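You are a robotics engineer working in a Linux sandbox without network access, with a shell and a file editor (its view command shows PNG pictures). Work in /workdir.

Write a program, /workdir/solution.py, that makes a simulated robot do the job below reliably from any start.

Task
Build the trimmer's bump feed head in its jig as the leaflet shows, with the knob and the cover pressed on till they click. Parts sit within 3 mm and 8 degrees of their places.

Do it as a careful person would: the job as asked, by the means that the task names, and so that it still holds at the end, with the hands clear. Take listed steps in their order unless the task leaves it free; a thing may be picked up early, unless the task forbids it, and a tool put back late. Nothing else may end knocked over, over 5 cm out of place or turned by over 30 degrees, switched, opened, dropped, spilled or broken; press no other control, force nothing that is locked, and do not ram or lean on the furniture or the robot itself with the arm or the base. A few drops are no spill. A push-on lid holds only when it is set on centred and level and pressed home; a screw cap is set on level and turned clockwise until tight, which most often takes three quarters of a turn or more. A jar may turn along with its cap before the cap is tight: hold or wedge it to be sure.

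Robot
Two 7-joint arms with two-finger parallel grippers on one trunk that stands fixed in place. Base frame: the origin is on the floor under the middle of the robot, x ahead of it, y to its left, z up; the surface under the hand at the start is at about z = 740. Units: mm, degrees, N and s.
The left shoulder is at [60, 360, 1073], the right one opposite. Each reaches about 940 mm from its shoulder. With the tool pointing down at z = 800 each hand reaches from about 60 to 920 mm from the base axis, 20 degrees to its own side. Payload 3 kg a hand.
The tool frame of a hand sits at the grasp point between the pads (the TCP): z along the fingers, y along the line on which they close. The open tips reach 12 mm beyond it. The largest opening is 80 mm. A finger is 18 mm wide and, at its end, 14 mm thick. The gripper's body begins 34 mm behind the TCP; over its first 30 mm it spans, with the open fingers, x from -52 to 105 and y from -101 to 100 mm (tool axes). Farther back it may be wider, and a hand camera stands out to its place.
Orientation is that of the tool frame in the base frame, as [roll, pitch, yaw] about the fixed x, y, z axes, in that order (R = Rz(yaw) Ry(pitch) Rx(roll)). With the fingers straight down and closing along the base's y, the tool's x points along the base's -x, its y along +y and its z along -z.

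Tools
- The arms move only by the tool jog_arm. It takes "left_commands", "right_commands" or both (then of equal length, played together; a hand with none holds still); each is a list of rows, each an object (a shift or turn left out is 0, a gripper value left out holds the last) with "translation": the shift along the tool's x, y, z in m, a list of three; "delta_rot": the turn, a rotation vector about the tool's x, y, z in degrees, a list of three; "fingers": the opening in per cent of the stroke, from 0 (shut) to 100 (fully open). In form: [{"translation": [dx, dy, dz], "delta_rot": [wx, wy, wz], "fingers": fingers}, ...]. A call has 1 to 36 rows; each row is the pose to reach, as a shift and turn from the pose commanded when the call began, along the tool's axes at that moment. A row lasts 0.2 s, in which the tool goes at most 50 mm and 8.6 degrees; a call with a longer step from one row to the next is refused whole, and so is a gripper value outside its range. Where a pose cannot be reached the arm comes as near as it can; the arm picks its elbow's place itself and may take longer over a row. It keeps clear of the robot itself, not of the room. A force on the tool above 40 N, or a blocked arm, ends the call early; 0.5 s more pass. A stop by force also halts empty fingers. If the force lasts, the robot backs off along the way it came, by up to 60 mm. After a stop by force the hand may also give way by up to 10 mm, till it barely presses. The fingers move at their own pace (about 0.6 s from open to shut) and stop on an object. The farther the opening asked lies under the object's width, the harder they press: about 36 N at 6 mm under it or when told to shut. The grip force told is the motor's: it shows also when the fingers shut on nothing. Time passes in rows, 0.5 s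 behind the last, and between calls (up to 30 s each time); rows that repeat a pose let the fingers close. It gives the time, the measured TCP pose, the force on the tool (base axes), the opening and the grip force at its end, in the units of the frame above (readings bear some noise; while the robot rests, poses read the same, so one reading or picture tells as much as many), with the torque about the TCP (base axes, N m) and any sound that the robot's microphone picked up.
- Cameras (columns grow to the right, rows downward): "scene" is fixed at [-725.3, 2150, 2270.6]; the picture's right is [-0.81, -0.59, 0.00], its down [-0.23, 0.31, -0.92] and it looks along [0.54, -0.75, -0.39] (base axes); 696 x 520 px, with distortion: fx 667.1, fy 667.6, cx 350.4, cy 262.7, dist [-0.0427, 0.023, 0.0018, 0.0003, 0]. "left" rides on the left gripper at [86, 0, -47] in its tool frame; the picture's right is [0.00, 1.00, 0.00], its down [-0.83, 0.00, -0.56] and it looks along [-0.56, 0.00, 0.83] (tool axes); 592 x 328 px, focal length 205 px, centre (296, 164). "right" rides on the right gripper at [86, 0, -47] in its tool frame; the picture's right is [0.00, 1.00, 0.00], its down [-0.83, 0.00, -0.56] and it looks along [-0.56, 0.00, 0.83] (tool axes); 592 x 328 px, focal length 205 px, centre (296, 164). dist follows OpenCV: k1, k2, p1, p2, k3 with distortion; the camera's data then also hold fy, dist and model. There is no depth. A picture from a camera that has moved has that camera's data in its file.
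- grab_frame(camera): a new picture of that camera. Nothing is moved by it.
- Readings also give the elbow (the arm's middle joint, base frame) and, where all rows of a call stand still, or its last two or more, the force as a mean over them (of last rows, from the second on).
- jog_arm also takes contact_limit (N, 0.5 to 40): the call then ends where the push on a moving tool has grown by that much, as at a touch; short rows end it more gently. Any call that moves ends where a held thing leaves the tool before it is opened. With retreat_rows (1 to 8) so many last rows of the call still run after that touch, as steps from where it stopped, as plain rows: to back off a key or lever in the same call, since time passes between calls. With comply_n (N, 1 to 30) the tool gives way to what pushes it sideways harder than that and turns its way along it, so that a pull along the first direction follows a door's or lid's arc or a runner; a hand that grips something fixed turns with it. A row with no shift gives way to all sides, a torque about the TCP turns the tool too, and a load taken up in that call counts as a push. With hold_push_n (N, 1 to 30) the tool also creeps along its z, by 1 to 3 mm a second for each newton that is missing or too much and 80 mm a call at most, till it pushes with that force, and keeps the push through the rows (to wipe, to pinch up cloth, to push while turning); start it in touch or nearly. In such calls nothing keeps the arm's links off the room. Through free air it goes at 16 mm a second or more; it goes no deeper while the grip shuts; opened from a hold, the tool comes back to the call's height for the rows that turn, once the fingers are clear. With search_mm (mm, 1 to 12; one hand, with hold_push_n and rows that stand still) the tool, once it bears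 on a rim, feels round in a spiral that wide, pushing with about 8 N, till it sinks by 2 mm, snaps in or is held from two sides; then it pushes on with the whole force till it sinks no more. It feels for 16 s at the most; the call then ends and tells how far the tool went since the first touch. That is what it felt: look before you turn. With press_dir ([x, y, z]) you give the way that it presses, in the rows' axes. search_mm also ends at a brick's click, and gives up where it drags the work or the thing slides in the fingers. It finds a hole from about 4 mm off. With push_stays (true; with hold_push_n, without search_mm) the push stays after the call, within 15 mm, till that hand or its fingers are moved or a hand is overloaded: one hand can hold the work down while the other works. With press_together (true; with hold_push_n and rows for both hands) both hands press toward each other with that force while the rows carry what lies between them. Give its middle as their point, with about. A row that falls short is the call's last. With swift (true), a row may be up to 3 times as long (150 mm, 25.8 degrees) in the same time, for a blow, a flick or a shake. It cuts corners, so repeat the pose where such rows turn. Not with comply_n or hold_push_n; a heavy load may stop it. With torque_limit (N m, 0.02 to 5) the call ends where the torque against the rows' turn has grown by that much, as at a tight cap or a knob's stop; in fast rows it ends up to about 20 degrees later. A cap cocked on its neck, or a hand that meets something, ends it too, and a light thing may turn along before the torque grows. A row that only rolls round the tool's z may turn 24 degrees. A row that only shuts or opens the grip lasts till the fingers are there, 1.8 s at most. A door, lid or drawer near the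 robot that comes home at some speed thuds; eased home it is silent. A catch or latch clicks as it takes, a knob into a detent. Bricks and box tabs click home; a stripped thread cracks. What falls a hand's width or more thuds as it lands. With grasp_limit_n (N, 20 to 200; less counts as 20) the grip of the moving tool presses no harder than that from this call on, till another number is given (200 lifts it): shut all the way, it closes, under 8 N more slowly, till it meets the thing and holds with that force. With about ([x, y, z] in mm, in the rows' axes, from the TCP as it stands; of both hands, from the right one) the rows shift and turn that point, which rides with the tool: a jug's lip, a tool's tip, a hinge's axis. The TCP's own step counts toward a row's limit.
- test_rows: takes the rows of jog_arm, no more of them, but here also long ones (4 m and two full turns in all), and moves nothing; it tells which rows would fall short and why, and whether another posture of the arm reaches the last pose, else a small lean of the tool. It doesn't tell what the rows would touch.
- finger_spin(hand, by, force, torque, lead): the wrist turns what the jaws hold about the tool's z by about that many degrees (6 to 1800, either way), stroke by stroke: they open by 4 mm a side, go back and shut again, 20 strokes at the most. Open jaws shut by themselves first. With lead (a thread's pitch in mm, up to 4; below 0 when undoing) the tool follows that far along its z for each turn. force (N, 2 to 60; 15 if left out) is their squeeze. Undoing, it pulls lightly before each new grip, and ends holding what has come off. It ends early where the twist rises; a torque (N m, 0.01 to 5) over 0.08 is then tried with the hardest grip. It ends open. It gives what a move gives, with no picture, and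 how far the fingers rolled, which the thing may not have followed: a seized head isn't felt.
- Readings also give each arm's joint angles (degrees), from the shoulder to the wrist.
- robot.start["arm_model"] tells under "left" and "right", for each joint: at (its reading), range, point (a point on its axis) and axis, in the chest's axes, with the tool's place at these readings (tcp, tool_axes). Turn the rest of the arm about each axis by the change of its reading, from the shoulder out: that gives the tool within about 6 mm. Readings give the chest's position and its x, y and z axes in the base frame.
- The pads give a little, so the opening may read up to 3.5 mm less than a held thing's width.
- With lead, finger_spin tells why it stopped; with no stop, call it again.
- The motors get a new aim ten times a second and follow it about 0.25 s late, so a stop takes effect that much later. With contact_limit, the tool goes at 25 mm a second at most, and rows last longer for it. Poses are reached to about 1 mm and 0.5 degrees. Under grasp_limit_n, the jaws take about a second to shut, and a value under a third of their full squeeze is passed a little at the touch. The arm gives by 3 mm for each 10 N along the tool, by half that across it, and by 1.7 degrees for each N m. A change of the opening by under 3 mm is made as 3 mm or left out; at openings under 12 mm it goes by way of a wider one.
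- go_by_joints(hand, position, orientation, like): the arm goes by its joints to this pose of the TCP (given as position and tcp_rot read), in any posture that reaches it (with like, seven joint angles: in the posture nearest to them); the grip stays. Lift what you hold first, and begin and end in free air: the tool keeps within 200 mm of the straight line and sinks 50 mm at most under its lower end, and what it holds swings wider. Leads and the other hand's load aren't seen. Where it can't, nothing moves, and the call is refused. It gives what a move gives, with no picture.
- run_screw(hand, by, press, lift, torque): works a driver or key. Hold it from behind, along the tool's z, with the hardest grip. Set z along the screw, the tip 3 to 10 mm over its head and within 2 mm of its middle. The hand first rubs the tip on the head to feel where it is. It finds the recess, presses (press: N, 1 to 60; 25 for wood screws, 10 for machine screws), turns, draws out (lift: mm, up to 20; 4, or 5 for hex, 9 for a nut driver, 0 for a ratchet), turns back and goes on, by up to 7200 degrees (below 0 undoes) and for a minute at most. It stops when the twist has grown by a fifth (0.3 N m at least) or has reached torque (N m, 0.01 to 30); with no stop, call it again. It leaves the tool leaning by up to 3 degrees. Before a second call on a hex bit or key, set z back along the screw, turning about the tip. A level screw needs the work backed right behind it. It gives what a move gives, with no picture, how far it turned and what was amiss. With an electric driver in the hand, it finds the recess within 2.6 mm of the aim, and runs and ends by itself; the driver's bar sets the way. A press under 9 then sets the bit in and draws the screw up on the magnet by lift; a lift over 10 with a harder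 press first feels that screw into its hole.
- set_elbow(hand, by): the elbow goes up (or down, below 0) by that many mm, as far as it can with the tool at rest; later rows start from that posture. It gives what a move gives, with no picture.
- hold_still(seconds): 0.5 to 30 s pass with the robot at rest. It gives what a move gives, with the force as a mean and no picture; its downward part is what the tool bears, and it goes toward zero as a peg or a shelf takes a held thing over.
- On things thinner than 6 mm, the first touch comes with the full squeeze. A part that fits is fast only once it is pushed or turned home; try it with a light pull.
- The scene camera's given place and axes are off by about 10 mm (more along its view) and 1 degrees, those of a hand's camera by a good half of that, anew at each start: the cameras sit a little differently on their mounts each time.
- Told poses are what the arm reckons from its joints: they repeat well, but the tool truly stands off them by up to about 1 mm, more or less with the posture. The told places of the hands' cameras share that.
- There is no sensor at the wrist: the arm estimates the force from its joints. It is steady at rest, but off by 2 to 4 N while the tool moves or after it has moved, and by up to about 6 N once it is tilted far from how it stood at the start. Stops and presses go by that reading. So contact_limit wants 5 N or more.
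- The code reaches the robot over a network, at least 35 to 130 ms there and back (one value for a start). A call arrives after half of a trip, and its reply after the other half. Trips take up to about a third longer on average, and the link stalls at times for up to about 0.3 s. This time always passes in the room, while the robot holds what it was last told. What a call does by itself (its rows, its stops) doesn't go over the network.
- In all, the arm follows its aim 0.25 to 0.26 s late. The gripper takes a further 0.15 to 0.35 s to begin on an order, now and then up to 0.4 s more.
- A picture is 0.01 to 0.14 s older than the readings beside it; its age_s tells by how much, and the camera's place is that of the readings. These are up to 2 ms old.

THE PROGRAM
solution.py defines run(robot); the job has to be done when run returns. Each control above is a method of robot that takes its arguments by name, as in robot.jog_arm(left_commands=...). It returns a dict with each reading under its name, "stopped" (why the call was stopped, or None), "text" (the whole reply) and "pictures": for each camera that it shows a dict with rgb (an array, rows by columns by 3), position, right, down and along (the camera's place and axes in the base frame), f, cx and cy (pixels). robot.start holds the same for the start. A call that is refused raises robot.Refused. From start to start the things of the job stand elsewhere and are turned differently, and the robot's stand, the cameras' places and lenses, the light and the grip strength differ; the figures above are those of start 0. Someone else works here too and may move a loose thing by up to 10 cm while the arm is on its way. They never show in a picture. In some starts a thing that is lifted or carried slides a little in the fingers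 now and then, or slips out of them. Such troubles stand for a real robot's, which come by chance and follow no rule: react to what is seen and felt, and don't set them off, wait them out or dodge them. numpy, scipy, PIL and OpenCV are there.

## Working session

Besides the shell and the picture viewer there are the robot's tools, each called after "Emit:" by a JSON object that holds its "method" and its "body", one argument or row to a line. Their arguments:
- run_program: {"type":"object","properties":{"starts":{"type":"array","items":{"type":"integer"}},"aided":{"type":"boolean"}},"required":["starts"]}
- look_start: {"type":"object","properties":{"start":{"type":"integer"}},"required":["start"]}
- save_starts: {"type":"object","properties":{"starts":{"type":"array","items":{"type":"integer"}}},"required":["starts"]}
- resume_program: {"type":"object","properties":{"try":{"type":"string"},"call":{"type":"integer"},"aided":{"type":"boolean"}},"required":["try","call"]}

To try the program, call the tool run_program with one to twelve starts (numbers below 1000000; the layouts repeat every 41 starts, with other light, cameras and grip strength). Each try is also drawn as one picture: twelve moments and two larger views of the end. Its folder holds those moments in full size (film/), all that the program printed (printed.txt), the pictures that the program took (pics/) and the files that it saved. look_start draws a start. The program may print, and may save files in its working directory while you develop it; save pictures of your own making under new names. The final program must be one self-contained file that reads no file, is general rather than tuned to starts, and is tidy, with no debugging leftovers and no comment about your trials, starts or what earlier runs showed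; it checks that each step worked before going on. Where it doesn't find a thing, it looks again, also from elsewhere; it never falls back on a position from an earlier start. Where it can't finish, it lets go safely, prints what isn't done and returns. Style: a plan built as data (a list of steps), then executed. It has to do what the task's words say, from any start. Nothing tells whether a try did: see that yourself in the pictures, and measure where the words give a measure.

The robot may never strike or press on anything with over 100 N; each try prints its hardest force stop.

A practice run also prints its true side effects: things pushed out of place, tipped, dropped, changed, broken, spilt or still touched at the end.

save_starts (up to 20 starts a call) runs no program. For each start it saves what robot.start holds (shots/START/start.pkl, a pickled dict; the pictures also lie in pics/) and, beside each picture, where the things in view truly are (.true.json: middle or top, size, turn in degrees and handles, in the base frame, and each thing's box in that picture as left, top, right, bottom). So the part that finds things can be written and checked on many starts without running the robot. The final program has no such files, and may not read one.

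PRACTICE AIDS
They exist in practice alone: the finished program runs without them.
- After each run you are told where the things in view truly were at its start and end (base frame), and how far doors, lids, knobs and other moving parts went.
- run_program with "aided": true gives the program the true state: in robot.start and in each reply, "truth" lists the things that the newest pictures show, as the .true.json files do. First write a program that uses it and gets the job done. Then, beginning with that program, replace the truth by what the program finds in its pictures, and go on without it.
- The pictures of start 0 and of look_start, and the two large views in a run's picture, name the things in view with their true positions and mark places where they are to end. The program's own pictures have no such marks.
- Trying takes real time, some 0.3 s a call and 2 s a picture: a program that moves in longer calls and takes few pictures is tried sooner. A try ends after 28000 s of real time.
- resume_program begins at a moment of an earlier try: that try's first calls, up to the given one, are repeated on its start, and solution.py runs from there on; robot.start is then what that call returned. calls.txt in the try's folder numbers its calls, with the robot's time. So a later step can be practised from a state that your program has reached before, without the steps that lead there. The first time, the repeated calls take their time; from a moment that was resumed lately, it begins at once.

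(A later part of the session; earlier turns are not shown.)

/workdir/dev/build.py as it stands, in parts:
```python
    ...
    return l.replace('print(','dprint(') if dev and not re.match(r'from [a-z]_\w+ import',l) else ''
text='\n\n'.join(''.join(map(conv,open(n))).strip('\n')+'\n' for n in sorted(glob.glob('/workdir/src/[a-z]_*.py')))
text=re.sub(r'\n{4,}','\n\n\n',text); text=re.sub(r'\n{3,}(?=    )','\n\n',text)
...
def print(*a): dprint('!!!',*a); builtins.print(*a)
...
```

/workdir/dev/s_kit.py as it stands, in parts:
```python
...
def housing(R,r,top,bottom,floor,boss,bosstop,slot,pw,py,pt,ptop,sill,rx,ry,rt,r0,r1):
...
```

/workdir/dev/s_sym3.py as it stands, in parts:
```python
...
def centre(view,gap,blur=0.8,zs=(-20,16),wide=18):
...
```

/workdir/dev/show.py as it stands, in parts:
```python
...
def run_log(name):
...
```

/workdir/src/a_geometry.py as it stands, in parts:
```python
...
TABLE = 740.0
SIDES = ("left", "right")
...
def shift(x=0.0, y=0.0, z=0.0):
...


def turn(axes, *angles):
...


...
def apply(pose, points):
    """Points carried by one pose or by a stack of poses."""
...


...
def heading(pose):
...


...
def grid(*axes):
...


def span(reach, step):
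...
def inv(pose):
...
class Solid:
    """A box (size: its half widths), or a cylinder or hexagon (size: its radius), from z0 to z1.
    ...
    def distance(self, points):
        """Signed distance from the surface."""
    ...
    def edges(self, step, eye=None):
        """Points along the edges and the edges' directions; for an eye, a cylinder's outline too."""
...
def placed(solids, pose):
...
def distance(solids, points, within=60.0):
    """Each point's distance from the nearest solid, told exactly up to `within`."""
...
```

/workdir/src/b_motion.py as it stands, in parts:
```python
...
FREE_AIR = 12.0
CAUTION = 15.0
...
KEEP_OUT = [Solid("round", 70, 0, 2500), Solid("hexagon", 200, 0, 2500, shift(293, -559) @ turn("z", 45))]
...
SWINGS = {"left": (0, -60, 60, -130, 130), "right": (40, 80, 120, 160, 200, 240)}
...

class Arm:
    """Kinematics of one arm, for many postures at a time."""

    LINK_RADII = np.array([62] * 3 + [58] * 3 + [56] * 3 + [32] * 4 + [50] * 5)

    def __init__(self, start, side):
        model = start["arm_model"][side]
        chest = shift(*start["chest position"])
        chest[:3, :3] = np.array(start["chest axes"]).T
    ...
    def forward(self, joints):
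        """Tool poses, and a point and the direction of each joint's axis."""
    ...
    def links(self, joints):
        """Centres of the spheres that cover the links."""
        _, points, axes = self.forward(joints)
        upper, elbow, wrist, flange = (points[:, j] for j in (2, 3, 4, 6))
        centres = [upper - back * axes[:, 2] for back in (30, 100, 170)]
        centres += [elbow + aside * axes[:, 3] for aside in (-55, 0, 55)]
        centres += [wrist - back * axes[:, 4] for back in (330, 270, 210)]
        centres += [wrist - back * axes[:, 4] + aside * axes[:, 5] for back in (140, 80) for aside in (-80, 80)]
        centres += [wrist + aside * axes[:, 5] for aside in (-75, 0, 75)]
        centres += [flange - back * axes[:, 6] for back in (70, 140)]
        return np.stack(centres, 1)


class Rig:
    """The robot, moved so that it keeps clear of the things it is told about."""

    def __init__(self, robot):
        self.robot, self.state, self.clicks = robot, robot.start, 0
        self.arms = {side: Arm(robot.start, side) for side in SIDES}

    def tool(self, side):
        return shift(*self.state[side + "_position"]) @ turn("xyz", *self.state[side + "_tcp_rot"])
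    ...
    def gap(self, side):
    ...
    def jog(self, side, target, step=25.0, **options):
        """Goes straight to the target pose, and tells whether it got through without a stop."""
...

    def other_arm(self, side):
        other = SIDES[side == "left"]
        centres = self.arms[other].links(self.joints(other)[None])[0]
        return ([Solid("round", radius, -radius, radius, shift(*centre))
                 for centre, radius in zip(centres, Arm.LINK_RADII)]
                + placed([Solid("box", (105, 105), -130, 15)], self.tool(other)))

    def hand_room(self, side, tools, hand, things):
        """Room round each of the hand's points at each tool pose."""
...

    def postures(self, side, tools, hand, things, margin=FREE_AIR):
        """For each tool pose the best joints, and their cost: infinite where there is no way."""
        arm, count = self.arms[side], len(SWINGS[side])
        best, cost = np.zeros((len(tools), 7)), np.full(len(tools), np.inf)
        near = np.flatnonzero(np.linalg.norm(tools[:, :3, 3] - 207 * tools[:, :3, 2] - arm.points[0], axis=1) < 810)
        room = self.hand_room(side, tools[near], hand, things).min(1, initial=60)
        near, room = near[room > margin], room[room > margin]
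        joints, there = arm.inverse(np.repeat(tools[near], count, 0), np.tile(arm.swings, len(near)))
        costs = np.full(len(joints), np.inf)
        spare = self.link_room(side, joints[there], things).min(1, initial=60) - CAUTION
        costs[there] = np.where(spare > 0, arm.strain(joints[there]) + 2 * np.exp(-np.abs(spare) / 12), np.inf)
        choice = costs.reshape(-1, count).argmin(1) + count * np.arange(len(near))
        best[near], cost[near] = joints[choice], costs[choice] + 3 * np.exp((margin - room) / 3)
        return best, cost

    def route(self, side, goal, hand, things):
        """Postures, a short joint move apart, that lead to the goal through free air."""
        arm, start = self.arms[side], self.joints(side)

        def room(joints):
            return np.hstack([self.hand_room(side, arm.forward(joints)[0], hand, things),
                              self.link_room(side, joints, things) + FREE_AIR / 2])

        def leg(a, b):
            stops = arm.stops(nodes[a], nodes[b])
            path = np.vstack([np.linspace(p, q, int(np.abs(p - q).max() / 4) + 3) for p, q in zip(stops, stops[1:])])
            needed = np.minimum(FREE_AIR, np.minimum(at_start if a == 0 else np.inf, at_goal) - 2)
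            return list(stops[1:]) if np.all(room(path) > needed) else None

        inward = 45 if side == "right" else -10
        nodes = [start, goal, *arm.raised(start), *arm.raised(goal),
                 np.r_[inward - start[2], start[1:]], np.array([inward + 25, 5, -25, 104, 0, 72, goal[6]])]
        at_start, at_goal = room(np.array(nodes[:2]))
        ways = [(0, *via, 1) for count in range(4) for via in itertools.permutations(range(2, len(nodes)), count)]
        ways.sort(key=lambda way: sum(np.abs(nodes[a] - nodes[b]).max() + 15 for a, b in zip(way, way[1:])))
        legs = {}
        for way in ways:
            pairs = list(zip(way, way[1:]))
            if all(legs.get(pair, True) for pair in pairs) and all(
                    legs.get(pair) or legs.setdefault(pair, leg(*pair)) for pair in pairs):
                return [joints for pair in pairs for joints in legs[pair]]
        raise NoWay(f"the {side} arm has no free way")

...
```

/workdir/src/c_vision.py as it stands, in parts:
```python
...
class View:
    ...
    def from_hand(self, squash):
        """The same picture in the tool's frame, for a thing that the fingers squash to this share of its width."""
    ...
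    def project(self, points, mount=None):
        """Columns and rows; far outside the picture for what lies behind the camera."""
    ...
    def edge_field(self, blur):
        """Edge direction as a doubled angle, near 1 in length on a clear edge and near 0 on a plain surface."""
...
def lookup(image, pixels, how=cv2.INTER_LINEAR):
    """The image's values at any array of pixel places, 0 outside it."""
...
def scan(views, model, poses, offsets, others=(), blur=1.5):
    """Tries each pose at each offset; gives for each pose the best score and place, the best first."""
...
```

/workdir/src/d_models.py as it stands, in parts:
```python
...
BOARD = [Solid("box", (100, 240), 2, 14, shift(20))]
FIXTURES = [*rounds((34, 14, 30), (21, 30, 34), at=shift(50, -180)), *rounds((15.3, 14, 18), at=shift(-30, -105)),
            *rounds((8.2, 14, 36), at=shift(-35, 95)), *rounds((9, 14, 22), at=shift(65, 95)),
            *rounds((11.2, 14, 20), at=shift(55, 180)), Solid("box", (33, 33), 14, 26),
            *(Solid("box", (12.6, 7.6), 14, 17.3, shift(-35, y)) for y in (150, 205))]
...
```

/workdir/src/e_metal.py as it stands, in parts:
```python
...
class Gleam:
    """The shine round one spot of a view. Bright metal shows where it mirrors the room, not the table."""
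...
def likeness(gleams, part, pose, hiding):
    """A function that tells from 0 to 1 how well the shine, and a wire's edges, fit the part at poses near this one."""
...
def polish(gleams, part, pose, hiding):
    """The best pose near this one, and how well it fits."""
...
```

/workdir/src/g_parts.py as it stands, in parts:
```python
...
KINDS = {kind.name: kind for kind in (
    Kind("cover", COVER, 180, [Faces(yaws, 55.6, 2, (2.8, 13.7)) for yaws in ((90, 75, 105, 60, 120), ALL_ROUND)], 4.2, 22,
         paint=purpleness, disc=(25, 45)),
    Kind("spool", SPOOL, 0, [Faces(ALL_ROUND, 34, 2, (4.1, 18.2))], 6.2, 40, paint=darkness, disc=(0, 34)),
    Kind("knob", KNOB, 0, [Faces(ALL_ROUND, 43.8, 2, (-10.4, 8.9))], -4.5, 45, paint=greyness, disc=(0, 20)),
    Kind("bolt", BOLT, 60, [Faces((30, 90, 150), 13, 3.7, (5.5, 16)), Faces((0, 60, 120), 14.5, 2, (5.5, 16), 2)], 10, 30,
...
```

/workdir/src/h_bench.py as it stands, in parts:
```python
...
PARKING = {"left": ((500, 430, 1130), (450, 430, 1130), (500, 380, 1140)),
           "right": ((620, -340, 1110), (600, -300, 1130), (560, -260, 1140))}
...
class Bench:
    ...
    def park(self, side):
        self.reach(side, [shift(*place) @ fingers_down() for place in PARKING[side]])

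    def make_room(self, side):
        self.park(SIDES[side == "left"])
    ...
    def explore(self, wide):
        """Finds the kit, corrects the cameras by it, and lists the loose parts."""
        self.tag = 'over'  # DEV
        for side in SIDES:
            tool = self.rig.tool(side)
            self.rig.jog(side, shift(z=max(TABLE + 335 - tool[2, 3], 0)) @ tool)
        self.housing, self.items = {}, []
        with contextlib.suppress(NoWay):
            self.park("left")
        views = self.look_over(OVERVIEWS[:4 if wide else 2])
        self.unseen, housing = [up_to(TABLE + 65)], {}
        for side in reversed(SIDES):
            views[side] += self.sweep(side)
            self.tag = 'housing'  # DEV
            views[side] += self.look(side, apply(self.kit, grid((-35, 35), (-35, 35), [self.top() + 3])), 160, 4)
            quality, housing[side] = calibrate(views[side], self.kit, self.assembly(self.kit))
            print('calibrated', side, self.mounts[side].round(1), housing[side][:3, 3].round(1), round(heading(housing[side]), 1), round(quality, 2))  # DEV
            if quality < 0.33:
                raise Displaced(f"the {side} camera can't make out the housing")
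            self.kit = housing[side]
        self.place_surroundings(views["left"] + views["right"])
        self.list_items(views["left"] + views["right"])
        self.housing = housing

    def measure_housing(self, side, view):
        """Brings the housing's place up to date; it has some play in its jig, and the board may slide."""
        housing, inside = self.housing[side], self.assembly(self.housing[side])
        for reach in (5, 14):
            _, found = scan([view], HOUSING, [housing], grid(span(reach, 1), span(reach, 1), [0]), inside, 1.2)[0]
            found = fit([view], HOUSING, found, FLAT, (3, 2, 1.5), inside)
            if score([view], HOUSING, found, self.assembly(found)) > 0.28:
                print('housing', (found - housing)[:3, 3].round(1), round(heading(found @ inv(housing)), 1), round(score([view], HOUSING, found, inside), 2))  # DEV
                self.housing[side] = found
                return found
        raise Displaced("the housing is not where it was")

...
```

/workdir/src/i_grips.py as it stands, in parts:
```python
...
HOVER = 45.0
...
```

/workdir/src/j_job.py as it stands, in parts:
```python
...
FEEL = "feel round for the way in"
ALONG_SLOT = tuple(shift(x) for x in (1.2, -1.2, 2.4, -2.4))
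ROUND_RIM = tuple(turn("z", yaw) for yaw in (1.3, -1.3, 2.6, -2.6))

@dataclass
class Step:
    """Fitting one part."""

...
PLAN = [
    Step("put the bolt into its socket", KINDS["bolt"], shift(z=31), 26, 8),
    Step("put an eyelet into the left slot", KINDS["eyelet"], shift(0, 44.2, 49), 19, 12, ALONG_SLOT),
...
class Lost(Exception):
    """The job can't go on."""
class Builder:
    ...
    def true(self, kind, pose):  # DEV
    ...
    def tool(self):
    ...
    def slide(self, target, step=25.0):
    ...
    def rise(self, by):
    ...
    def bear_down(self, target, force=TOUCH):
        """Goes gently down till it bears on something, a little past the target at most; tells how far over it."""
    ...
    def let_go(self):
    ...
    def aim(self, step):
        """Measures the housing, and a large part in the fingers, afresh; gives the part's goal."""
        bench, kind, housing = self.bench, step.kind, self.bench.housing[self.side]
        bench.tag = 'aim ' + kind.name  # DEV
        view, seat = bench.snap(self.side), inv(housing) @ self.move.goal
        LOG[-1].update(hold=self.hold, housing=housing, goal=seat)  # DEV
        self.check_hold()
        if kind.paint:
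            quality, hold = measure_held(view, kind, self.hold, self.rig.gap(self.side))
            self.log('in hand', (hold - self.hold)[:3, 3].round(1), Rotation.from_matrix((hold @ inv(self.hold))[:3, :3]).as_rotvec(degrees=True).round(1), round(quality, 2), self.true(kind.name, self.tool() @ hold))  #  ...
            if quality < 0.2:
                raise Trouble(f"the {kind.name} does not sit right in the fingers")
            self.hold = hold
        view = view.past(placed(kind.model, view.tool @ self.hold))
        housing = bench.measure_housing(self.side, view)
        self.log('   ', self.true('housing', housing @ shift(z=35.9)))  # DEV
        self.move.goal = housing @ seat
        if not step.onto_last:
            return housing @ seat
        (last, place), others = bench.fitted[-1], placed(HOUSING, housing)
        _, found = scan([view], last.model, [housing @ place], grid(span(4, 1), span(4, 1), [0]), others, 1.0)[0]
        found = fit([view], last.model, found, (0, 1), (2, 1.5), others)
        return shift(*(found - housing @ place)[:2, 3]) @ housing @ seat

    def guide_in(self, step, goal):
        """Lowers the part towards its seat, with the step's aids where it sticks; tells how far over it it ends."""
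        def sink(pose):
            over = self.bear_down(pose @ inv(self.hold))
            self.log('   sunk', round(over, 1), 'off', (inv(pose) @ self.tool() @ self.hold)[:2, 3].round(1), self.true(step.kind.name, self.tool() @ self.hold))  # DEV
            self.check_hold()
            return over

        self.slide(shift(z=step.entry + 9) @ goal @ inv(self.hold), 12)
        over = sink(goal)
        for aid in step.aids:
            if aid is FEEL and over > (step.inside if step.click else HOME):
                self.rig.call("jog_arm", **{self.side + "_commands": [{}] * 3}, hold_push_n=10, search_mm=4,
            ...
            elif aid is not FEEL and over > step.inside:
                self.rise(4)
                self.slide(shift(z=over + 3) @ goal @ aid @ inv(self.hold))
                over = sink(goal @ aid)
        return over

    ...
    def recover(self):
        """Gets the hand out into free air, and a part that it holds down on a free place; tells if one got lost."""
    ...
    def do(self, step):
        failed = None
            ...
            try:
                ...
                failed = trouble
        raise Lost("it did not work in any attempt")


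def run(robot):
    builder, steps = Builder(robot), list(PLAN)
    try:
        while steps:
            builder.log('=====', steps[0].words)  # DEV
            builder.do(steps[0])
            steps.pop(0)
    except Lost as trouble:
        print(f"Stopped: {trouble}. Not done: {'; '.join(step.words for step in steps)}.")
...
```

```bash
cd /workdir; cat src/e_metal.py; cd dev; cat > s_x.py <<'EOF'
from s_sym3 import *
logs={}
out={k:[] for k in ('bolt','eyelet','spring')}
for a in aims:
    k=KINDS[a['kind']]
    if k.paint or a['tilt']%180>=4: continue
    if a['name'] not in logs: logs={a['name']:run_log(a['name'])}
    log=logs[a['name']]; i=[j for j,e in enumerate(log) if e['t']==a['t']][0]
    if not log[i-1]['tag'].startswith('confirm'): continue
    conf=log[i-1]; close=[e for e in log[i-4:i-1] if e['tag'].startswith('close')]
    pose=conf['tool']@shift(z=HOVER)@a['hold']
    kit=a['housing'].copy(); ground=placed(BOARD+FIXTURES,kit)
    g=[Gleam(e['view'],pose[:3,3],[]) for e in close+[conf]]
    z=pose[2,3]; p4=polish(g,k,pose,ground)[1]; p4[2,3]=z
    lk=likeness(g[-1:],k,p4,ground); offs=grid(span(3,.2),span(3,.2),[0]); P=np.array([shift(*o)@p4 for o in offs]); p1=P[lk(P).argmax()]
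    d=conf['tool'][:3,:3].T@(p1-p4)[:3,3]
    # ray measure in the aim picture
    y=centre(a['view'],a['gap'])[0]; v=a['view'].from_hand(1); v.blocked=v.blocked*0; v.fingers=[]
    _,h=scan([v],k.model,[shift(y=y)@a['hold']],grid([0],[0],span(5,.2)),(),0.8)[0]
    out[k.name].append([a['err'][0][0],a['err'][0][2],d[0],(h-a['hold'])[2,3],a['side']=='left'])
for k,r in out.items():
    r=np.array(r); print(k,len(r)); np.set_printoptions(precision=2)
    for cols in ([],[2],[3],[2,3]):
        X=np.c_[np.ones(len(r)),r[:,cols]]; c=np.linalg.lstsq(X,r[:,0],rcond=None)[0]; print('  ',cols,c,(r[:,0]-X@c).std().round(2))
    print('   ray vs true', np.std(r[:,3]-r[:,1]-.55*r[:,0]).round(2), np.mean(r[:,3]-r[:,1]-.55*r[:,0]).round(2))
    if k=='eyelet': print(r[np.argsort(r[:,0])].T.round(1))
EOF
python3 s_x.py
```

```text
from d_models import *  # DEV


# ---------------------------------------------------------------- bright metal

# Neither the green top nor wood, in light or shade, has any of this mix of red, green and blue; grey has.
FOREIGN = np.float32([0.18, -0.71, 0.67])


def skin(solids, step):
    """Points all over the surface, and the normal at each, as long as the area that it stands for."""
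    reach = np.max([np.abs(solid.pose[:3, :3]) @ solid.extent + np.abs(solid.pose[:3, 3]) for solid in solids], 0)
    points = grid(*(span(size + step, step) for size in reach))
    depth = distance(solids, points)
    points, depth = points[(depth <= 0) & (depth > -step)], depth[(depth <= 0) & (depth > -step)]
    normals = unit(np.stack([distance(solids, points + axis) - depth for axis in 1e-3 * np.eye(3)], 1)
                   - np.stack([distance(solids, points - axis) - depth for axis in 1e-3 * np.eye(3)], 1))
    return points - depth[:, None] * normals, normals * step ** 2


class Gleam:
    """The shine round one spot of a view. Bright metal shows where it mirrors the room, not the table."""

    def __init__(self, view, spot, others):
        self.view, self.others, self.scale = view, others, view.pixel(spot)
        window = np.zeros(view.rgb.shape[:2], np.uint8)
        ball = view.project(spot + 28 * unit(grid(*[(-1, -0.4, 0.4, 1)] * 3)))
        cv2.fillConvexPoly(window, cv2.convexHull(np.clip(ball, -4000, 4000).astype(np.int32)), 1)
        self.window = (window * ~view.covered(others, 2)).astype(np.float32)
        shine = view.rgb @ FOREIGN
        known = cv2.GaussianBlur(shine, (0, 0), 1.0)[self.window > 0]
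        self.shine = (shine - (np.percentile(known, 35) if len(known) else 0)) * self.window
        self.images = {}

    def image(self, blur):
        if blur not in self.images:
            smooth = cv2.GaussianBlur(self.shine, (0, 0), max(blur / self.scale, 0.6))
            self.images[blur] = cv2.GaussianBlur(smooth, (0, 0), max(blur / self.scale, 0.6)) / (np.linalg.norm(smooth) + 20)
        return self.images[blur]

    def template(self, part, pose, hiding):
        """The part's points that shine in this view, a weight for each, and the share that the window shows."""
        points, normals = apply(pose, part.skin[0]), part.skin[1] @ pose[:3, :3].T
        to_eye, sizes = unit(self.view.eye() - points), np.linalg.norm(normals, axis=1)
        areas = (to_eye * normals).sum(1)
        weights = areas * np.clip(3 * (2 * areas * normals[:, 2] / (sizes ** 2 + 1e-9) - to_eye[:, 2]) + 0.5, 0, 1)
        if part.wire:
            weights = 0.3 * sizes
        lit = np.flatnonzero(weights > 0)
        lit = lit[self.view.shows(points[lit], [] if part.wire else placed(part.model, pose))]
        whole = weights[lit].sum() + 1e-6
        lit = lit[self.view.shows(points[lit], hiding)]
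        pixels = self.view.project(points[lit])
        weights = weights[lit] * lookup(self.window, pixels) / self.scale ** 2
        if weights.sum() < 3:
            return part.skin[0][:1], np.zeros(1), 0.0
        pixels = np.round(pixels - pixels.min(0) + 10).astype(int)
        canvas = np.zeros(pixels.max(0) + 10, np.float32)
        np.add.at(canvas, tuple(pixels.T), weights)
        share = weights.sum() * self.scale ** 2 / whole
        weights = weights / np.maximum(cv2.GaussianBlur(canvas, (0, 0), 1.0)[tuple(pixels.T)], 1)
        canvas[:] = 0
        np.add.at(canvas, tuple(pixels.T), weights)
        norm = np.linalg.norm(cv2.GaussianBlur(canvas, (0, 0), max(part.blur / self.scale, 0.6)))
        return part.skin[0][lit], weights / norm, share


def likeness(gleams, part, pose, hiding):
    """A function that tells from 0 to 1 how well the shine, and a wire's edges, fit the part at poses near this one."""
    templates = [gleam.template(part, pose, hiding) for gleam in gleams]
    shares = sum(share for _, _, share in templates) + 0.1
    coils = [gleam.view.traced(apply(pose, part.wire[0]), part.wire[1] @ pose[:3, :3].T, hiding)
             for gleam in gleams if part.wire]

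    def like(poses):
        shine = sum(share / shares * lookup(gleam.image(part.blur), gleam.view.project(apply(poses, points))) @ weights
                    for gleam, (points, weights, share) in zip(gleams, templates))
        edges = sum(gleam.view.agreement(apply(poses @ inv(pose), points), normals, 0.6).sum(-1)
                    for gleam, (points, normals) in zip(gleams, coils))
        return 0.7 * shine + 1.2 * edges / (sum(len(points) for points, _ in coils) + 20) if part.wire else shine

    return like


def polish(gleams, part, pose, hiding):
    """The best pose near this one, and how well it fits."""
    for step in (0.9, 0.45, 0.2):
        shifts = grid(span(2 * step, step), span(2 * step, step), span(step, step))
        poses = np.repeat([nudge(pose, [0, 0, 0, 0, 0, yaw]) for yaw in span(10 * step, 5 * step)], len(shifts), 0)
        poses[:, :3, 3] += np.tile(shifts, (5, 1))
        pose = poses[likeness(gleams, part, pose, hiding)(poses).argmax()]
    return float(likeness(gleams, part, pose, hiding)(pose)), pose
bolt 23
   [] [-0.17] 0.93
   [2] [-0.14 -0.09] 0.93
   [3] [-0.15  0.31] 0.91
   [2, 3] [-0.13 -0.06  0.3 ] 0.91
   ray vs true 0.5 -0.43
eyelet 44
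   [] [-0.11] 1.36
   [2] [-0.12 -0.02] 1.36
   [3] [0.15 0.32] 1.22
   [2, 3] [ 0.12 -0.21  0.33] 1.21
   ray vs true 1.41 -1.03
[[-4.  -3.1 -2.6 -2.4 -1.8 -1.6 -1.3 -1.3 -0.7 -0.7 -0.6 -0.4 -0.4 -0.3 -0.3 -0.3 -0.3 -0.3 -0.2 -0.2 -0.1 -0.1 -0.1 -0.1 -0.1 -0.   0.   0.2  0.3  0.5  0.6  0.7  0.7  0.7  0.8  0.9  1.   1.   1.1
   1.1  1.2  1.3  2.4  3.9]
 [-0.6  0.8  1.6  0.7  0.2  0.6  0.3 -0.1 -0.   0.4 -0.1  0.5 -0.4  0.6 -0.7 -0.1  0.3 -0.4  0.4 -1.7  0.7  0.7  0.1 -0.5  0.3  1.  -0.1 -0.4  0.7  0.4  0.6  0.4 -0.1  0.4 -0.   2.3 -1.1 -0.4  0.
   0.5 -0.1  1.   3.9 -1.2]
 [-0.8  0.3  1.   0.6 -0.1 -1.3 -0.6 -0.5 -0.8 -0.2  0.  -0.4 -0.4  0.2 -0.8 -0.2  0.1 -0.2  1.2 -0.4 -0.4 -0.1 -0.6 -0.4  0.1 -0.  -0.1  0.  -2.4 -1.3  1.3 -0.5 -0.8 -0.8  1.4  0.4 -1.4  0.4  0.2
  -0.6 -0.4 -0.4  0.7 -0.3]
 [-5.  -0.2 -0.4 -0.6  0.4 -2.8 -3.2 -4.4 -2.  -2.2  0.   2.8 -2.4 -4.  -2.4  0.2 -1.2 -2.8 -1.4 -2.8 -1.6  2.6  0.4 -1.2 -1.4 -1.2  0.   0.8 -0.4 -2.2 -1.2 -0.4 -0.8  0.6 -0.8  1.6 -1.2 -1.  -0.4
  -0.8 -1.4  2.8  4.6  0.6]
 [ 1.   1.   1.   1.   1.   1.   1.   1.   0.   1.   1.   0.   0.   1.   1.   1.   0.   0.   0.   1.   0.   1.   1.   0.   0.   1.   1.   1.   1.   1.   0.   1.   1.   1.   0.   1.   0.   1.   0.
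   0.   0.   0.   1.   1. ]]
spring 22
   [] [0.19] 0.96
   [2] [0.31 0.12] 0.95
   [3] [-0.    0.18] 0.91
   [2, 3] [0.12 0.12 0.18] 0.91
   ray vs true 1.29 0.74
```

```bash
cd /workdir && cat > dev/ed.py <<'EOF'
def sub(p,old,new):
    p='/workdir/src/'+p; s=open(p).read(); assert s.count(old)==1,(p,s.count(old),old); open(p,'w').write(s.replace(old,new))
def between(p,a,b,new):
    p='/workdir/src/'+p; s=open(p).read(); i=s.index(a); j=s.index(b,i) if b else len(s); open(p,'w').write(s[:i]+new+s[j:])
EOF
cd dev && python3 - <<'EOF'
from ed import *
p='b_motion.py'
sub(p,'''        self.arms = {side: Arm(robot.start, side) for side in SIDES}
''','''        self.arms = {side: Arm(robot.start, side) for side in SIDES}
        self.parked = {side: self.joints(side) for side in SIDES}  # where each arm waits while the other works
''')
between(p,'    def other_arm(','    def postures(','''    def out_of_bounds(self, side, posture_of):
        """The room that this arm keeps well away from, with the other arm in the posture that a function gives."""
        other = SIDES[side == "left"]
        arm, joints = self.arms[other], posture_of(other)[None]
        return (KEEP_OUT + placed([Solid("box", (105, 105), -130, 15)], arm.forward(joints)[0][0])
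                + [Solid("round", radius, -radius, radius, shift(*centre))
                   for centre, radius in zip(arm.links(joints)[0], Arm.LINK_RADII)])

''')
sub(p,'''        return np.stack(centres, 1)

''','''        return np.stack(centres, 1)

    def link_room(self, joints, things, bounds):
        solids = [solid for solid in things if solid.extent.max() > 40] + bounds
        return distance(solids, self.links(joints), 150.0) - self.LINK_RADII

''')
sub(p,'''class Arm:''','''def hand_room(tools, hand, things, bounds):
    """Room round each of the hand's points at each tool pose."""
    points = apply(tools, hand)
    return np.minimum(distance(things, points), distance(bounds, points) - CAUTION)


class Arm:''')
sub(p,'''        arm, count = self.arms[side], len(SWINGS[side])
''','''        arm, count, bounds = self.arms[side], len(SWINGS[side]), self.out_of_bounds(side, self.parked.get)
''')
sub(p,'self.hand_room(side, tools[near], hand, things)','hand_room(tools[near], hand, things, bounds)')
sub(p,'self.link_room(side, joints[there], things)','arm.link_room(joints[there], things, bounds)')
sub(p,'''        arm, start = self.arms[side], self.joints(side)
''','''        arm, start, bounds = self.arms[side], self.joints(side), self.out_of_bounds(side, self.joints)
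''')
sub(p,'''self.hand_room(side, arm.forward(joints)[0], hand, things),
                              self.link_room(side, joints, things) + FREE_AIR / 2''','''hand_room(arm.forward(joints)[0], hand, things, bounds),
                              arm.link_room(joints, things, bounds) + FREE_AIR / 2''')
p='h_bench.py'
sub(p,'''for place in PARKING[side]])
''','''for place in PARKING[side]])
        self.rig.parked[side] = self.rig.joints(side)
''')
sub(p,'''            self.rig.jog(side, shift(z=max(TABLE + 335 - tool[2, 3], 0)) @ tool)
''','''            self.rig.jog(side, shift(z=max(TABLE + 335 - tool[2, 3], 0)) @ tool)
            self.rig.parked[side] = self.rig.joints(side)
''')
sub(p,'''                self.housing[side] = found
                return found
''','''                slid = shift(*(found - self.kit)[:2, 3])
                if np.linalg.norm(slid[:2, 3]) > 3:
                    self.kit, self.ground = slid @ self.kit, placed(self.ground, slid)
                    self.housing = {each: slid @ pose for each, pose in self.housing.items()}
                self.housing[side] = found
                return found
''')
p='g_parts.py'
open('/workdir/src/'+p,'a').write('''

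def middle_of_fingers(view, gap):
    """How far along the tool's y the fingers stand off their middle, by the mirror likeness of their edges."""
    points, offsets = grid([9], np.arange(max(gap / 2 - 6, 1), gap / 2 + 18, 0.4), np.arange(-14, 15, 0.5)), span(3.5, 0.1)
    one, other = (lookup(view.edge_field(0.8), view.project(apply(view.tool, side + offsets[:, None, None] * [0, 1, 0])))
                  for side in (points, points * [1, -1, 1]))
    return offsets[(one * other * [1, -1]).sum((1, 2)).argmax()]
''')
p='j_job.py'
between(p,'ALONG_SLOT =','\n\n@dataclass','''ALONG_PADS = tuple(shift(x) for x in (1.3, -1.3, 2.6, -2.6, 3.9, -3.9))
ROUND_RIM = tuple(turn("z", yaw) for yaw in (1.3, -1.3, 2.6, -2.6))
''')
s=open('/workdir/src/'+p).read().replace('ALONG_SLOT','ALONG_PADS').replace('shift(z=31), 26, 8),','shift(z=31), 26, 8, (*ALONG_PADS, FEEL)),'); open('/workdir/src/'+p,'w').write(s)
sub(p,'''            self.hold = hold
''','''            self.hold = hold
        else:
            self.hold = shift(y=middle_of_fingers(view, self.rig.gap(self.side)) - self.hold[1, 3]) @ self.hold
            self.log('in hand', self.hold[1, 3].round(1), self.true(kind.name, self.tool() @ self.hold))  # DEV
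''')
sub(p,'''                self.rise(4)
                self.slide(shift(z=over + 3) @ goal @ aid @ inv(self.hold))
                over = sink(goal @ aid)
''','''                pose = goal @ facing @ aid @ inv(facing)
                self.rise(4)
                self.slide(shift(z=over + 3) @ pose @ inv(self.hold))
                over = sink(pose)
''')
sub(p,'''        over = sink(goal)
''','''        over, facing = sink(goal), turn("z", heading(inv(self.hold)))
''')
EOF
cd ..; sed -n '/^def run/,$p' src/j_job.py
```

```text
def run(robot):
    builder, steps = Builder(robot), list(PLAN)
    try:
        while steps:
            builder.log('=====', steps[0].words)  # DEV
            builder.do(steps[0])
            steps.pop(0)
    except Lost as trouble:
        print(f"Stopped: {trouble}. Not done: {'; '.join(step.words for step in steps)}.")
    except Exception: import traceback, sys; print(traceback.format_exc()); sys.stdout.write(traceback.format_exc()[-600:])  # DEV
    import pickle; pickle.dump(LOG, open('data.pkl', 'wb'))  # DEV
    with contextlib.suppress(Trouble):
        if steps:
            builder.recover()
    for side in SIDES:
        with contextlib.suppress(Trouble):
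            builder.bench.park(side)
    builder.log('end')  # DEV
```

```bash
cd /workdir/dev && python3 - <<'EOF'
from ed import *
p='j_job.py'
sub(p,'''        raise Lost("it did not work in any attempt")
''','''        raise Lost("it did not work in any attempt")

    def give_up(self):
        """Lets go of what the hand still holds: at a free place or, failing that, on what is under it."""
        for _ in range(3):
            with contextlib.suppress(Trouble):
                return self.recover()
        if self.hold is not None:
            self.bear_down(shift(z=TABLE - self.tool()[2, 3]) @ self.tool())
            self.let_go()
''')
sub(p,'builder.recover()\n    for side','builder.give_up()\n    for side')
EOF
cd .. && python3 dev/build.py dev && cat dev/fake.py | head -50
```

```text
1875 lines
import sys,pickle,time; sys.path.insert(0,'/workdir/src')
from b_motion import *
np.set_printoptions(suppress=True,precision=1,linewidth=200)
def fake(s):
    class R: start=pickle.load(open(f'/workdir/shots/{s}/start.pkl','rb'))
    rig=Rig(R); rig.state=dict(rig.state); return rig
def setq(rig,side,q):
    T=rig.arms[side].forward(q[None])[0][0]; rig.state[side+'_joint angles']=q*rig.arms[side].signs; rig.state[side+'_position']=T[:3,3]; rig.state[side+'_tcp_rot']=Rotation.from_matrix(T[:3,:3]).as_euler('xyz',degrees=True)
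```

Emit:
{"method": "run_program", "body": {
  "starts": [19],
  "aided": true
}}

```text
start 19: the program ran to its end; ended at 620 s after 358 calls; force stops 0; side effects: none; picture: runs/024_start19/film.png
truly, at the start (base frame, mm): arbor bolt middle [836.0, 73.0, 770.0], turned 116.0 degrees; line eyelet middle [691.0, -70.0, 744.0], turned -86.0 degrees; line eyelet middle [695.0, 41.0, 744.0], turned 68.0 degrees; bump spring middle [823.0, 151.0, 767.0], turned 108.0 degrees; wound line spool middle [670.0, 110.0, 758.0], turned -153.0 degrees; bump knob middle [729.0, -209.0, 767.0], turned -132.0 degrees; trimmer head cover middle [845.0, -250.0, 769.0], turned -90.0 degrees; trimmer head housing middle [795.0, -70.0, 776.0], turned -90.0 degrees
truly, at the end (base frame, mm): line eyelet middle [794.0, -26.0, 789.0], turned -91.0 degrees; line eyelet middle [793.0, -113.0, 789.0], turned -91.0 degrees; wound line spool middle [794.0, -70.0, 792.0], turned 26.0 degrees; bump knob middle [794.0, -70.0, 809.0], turned 7.0 degrees; trimmer head cover middle [793.0, -70.0, 799.0], turned -91.0 degrees; orange t-shirt middle [784.0, -472.0, 777.0], its own corners (two of the hem, then the upper outer ends) [[712.0, -471.0, 741.0], [783.0, -458.0, 742.0], [836.0, -561.0, 741.0], [735.0, -398.0, 742.0]], the middle of its top edge [873.0, -483.0, 745.0], 18% lying open
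```

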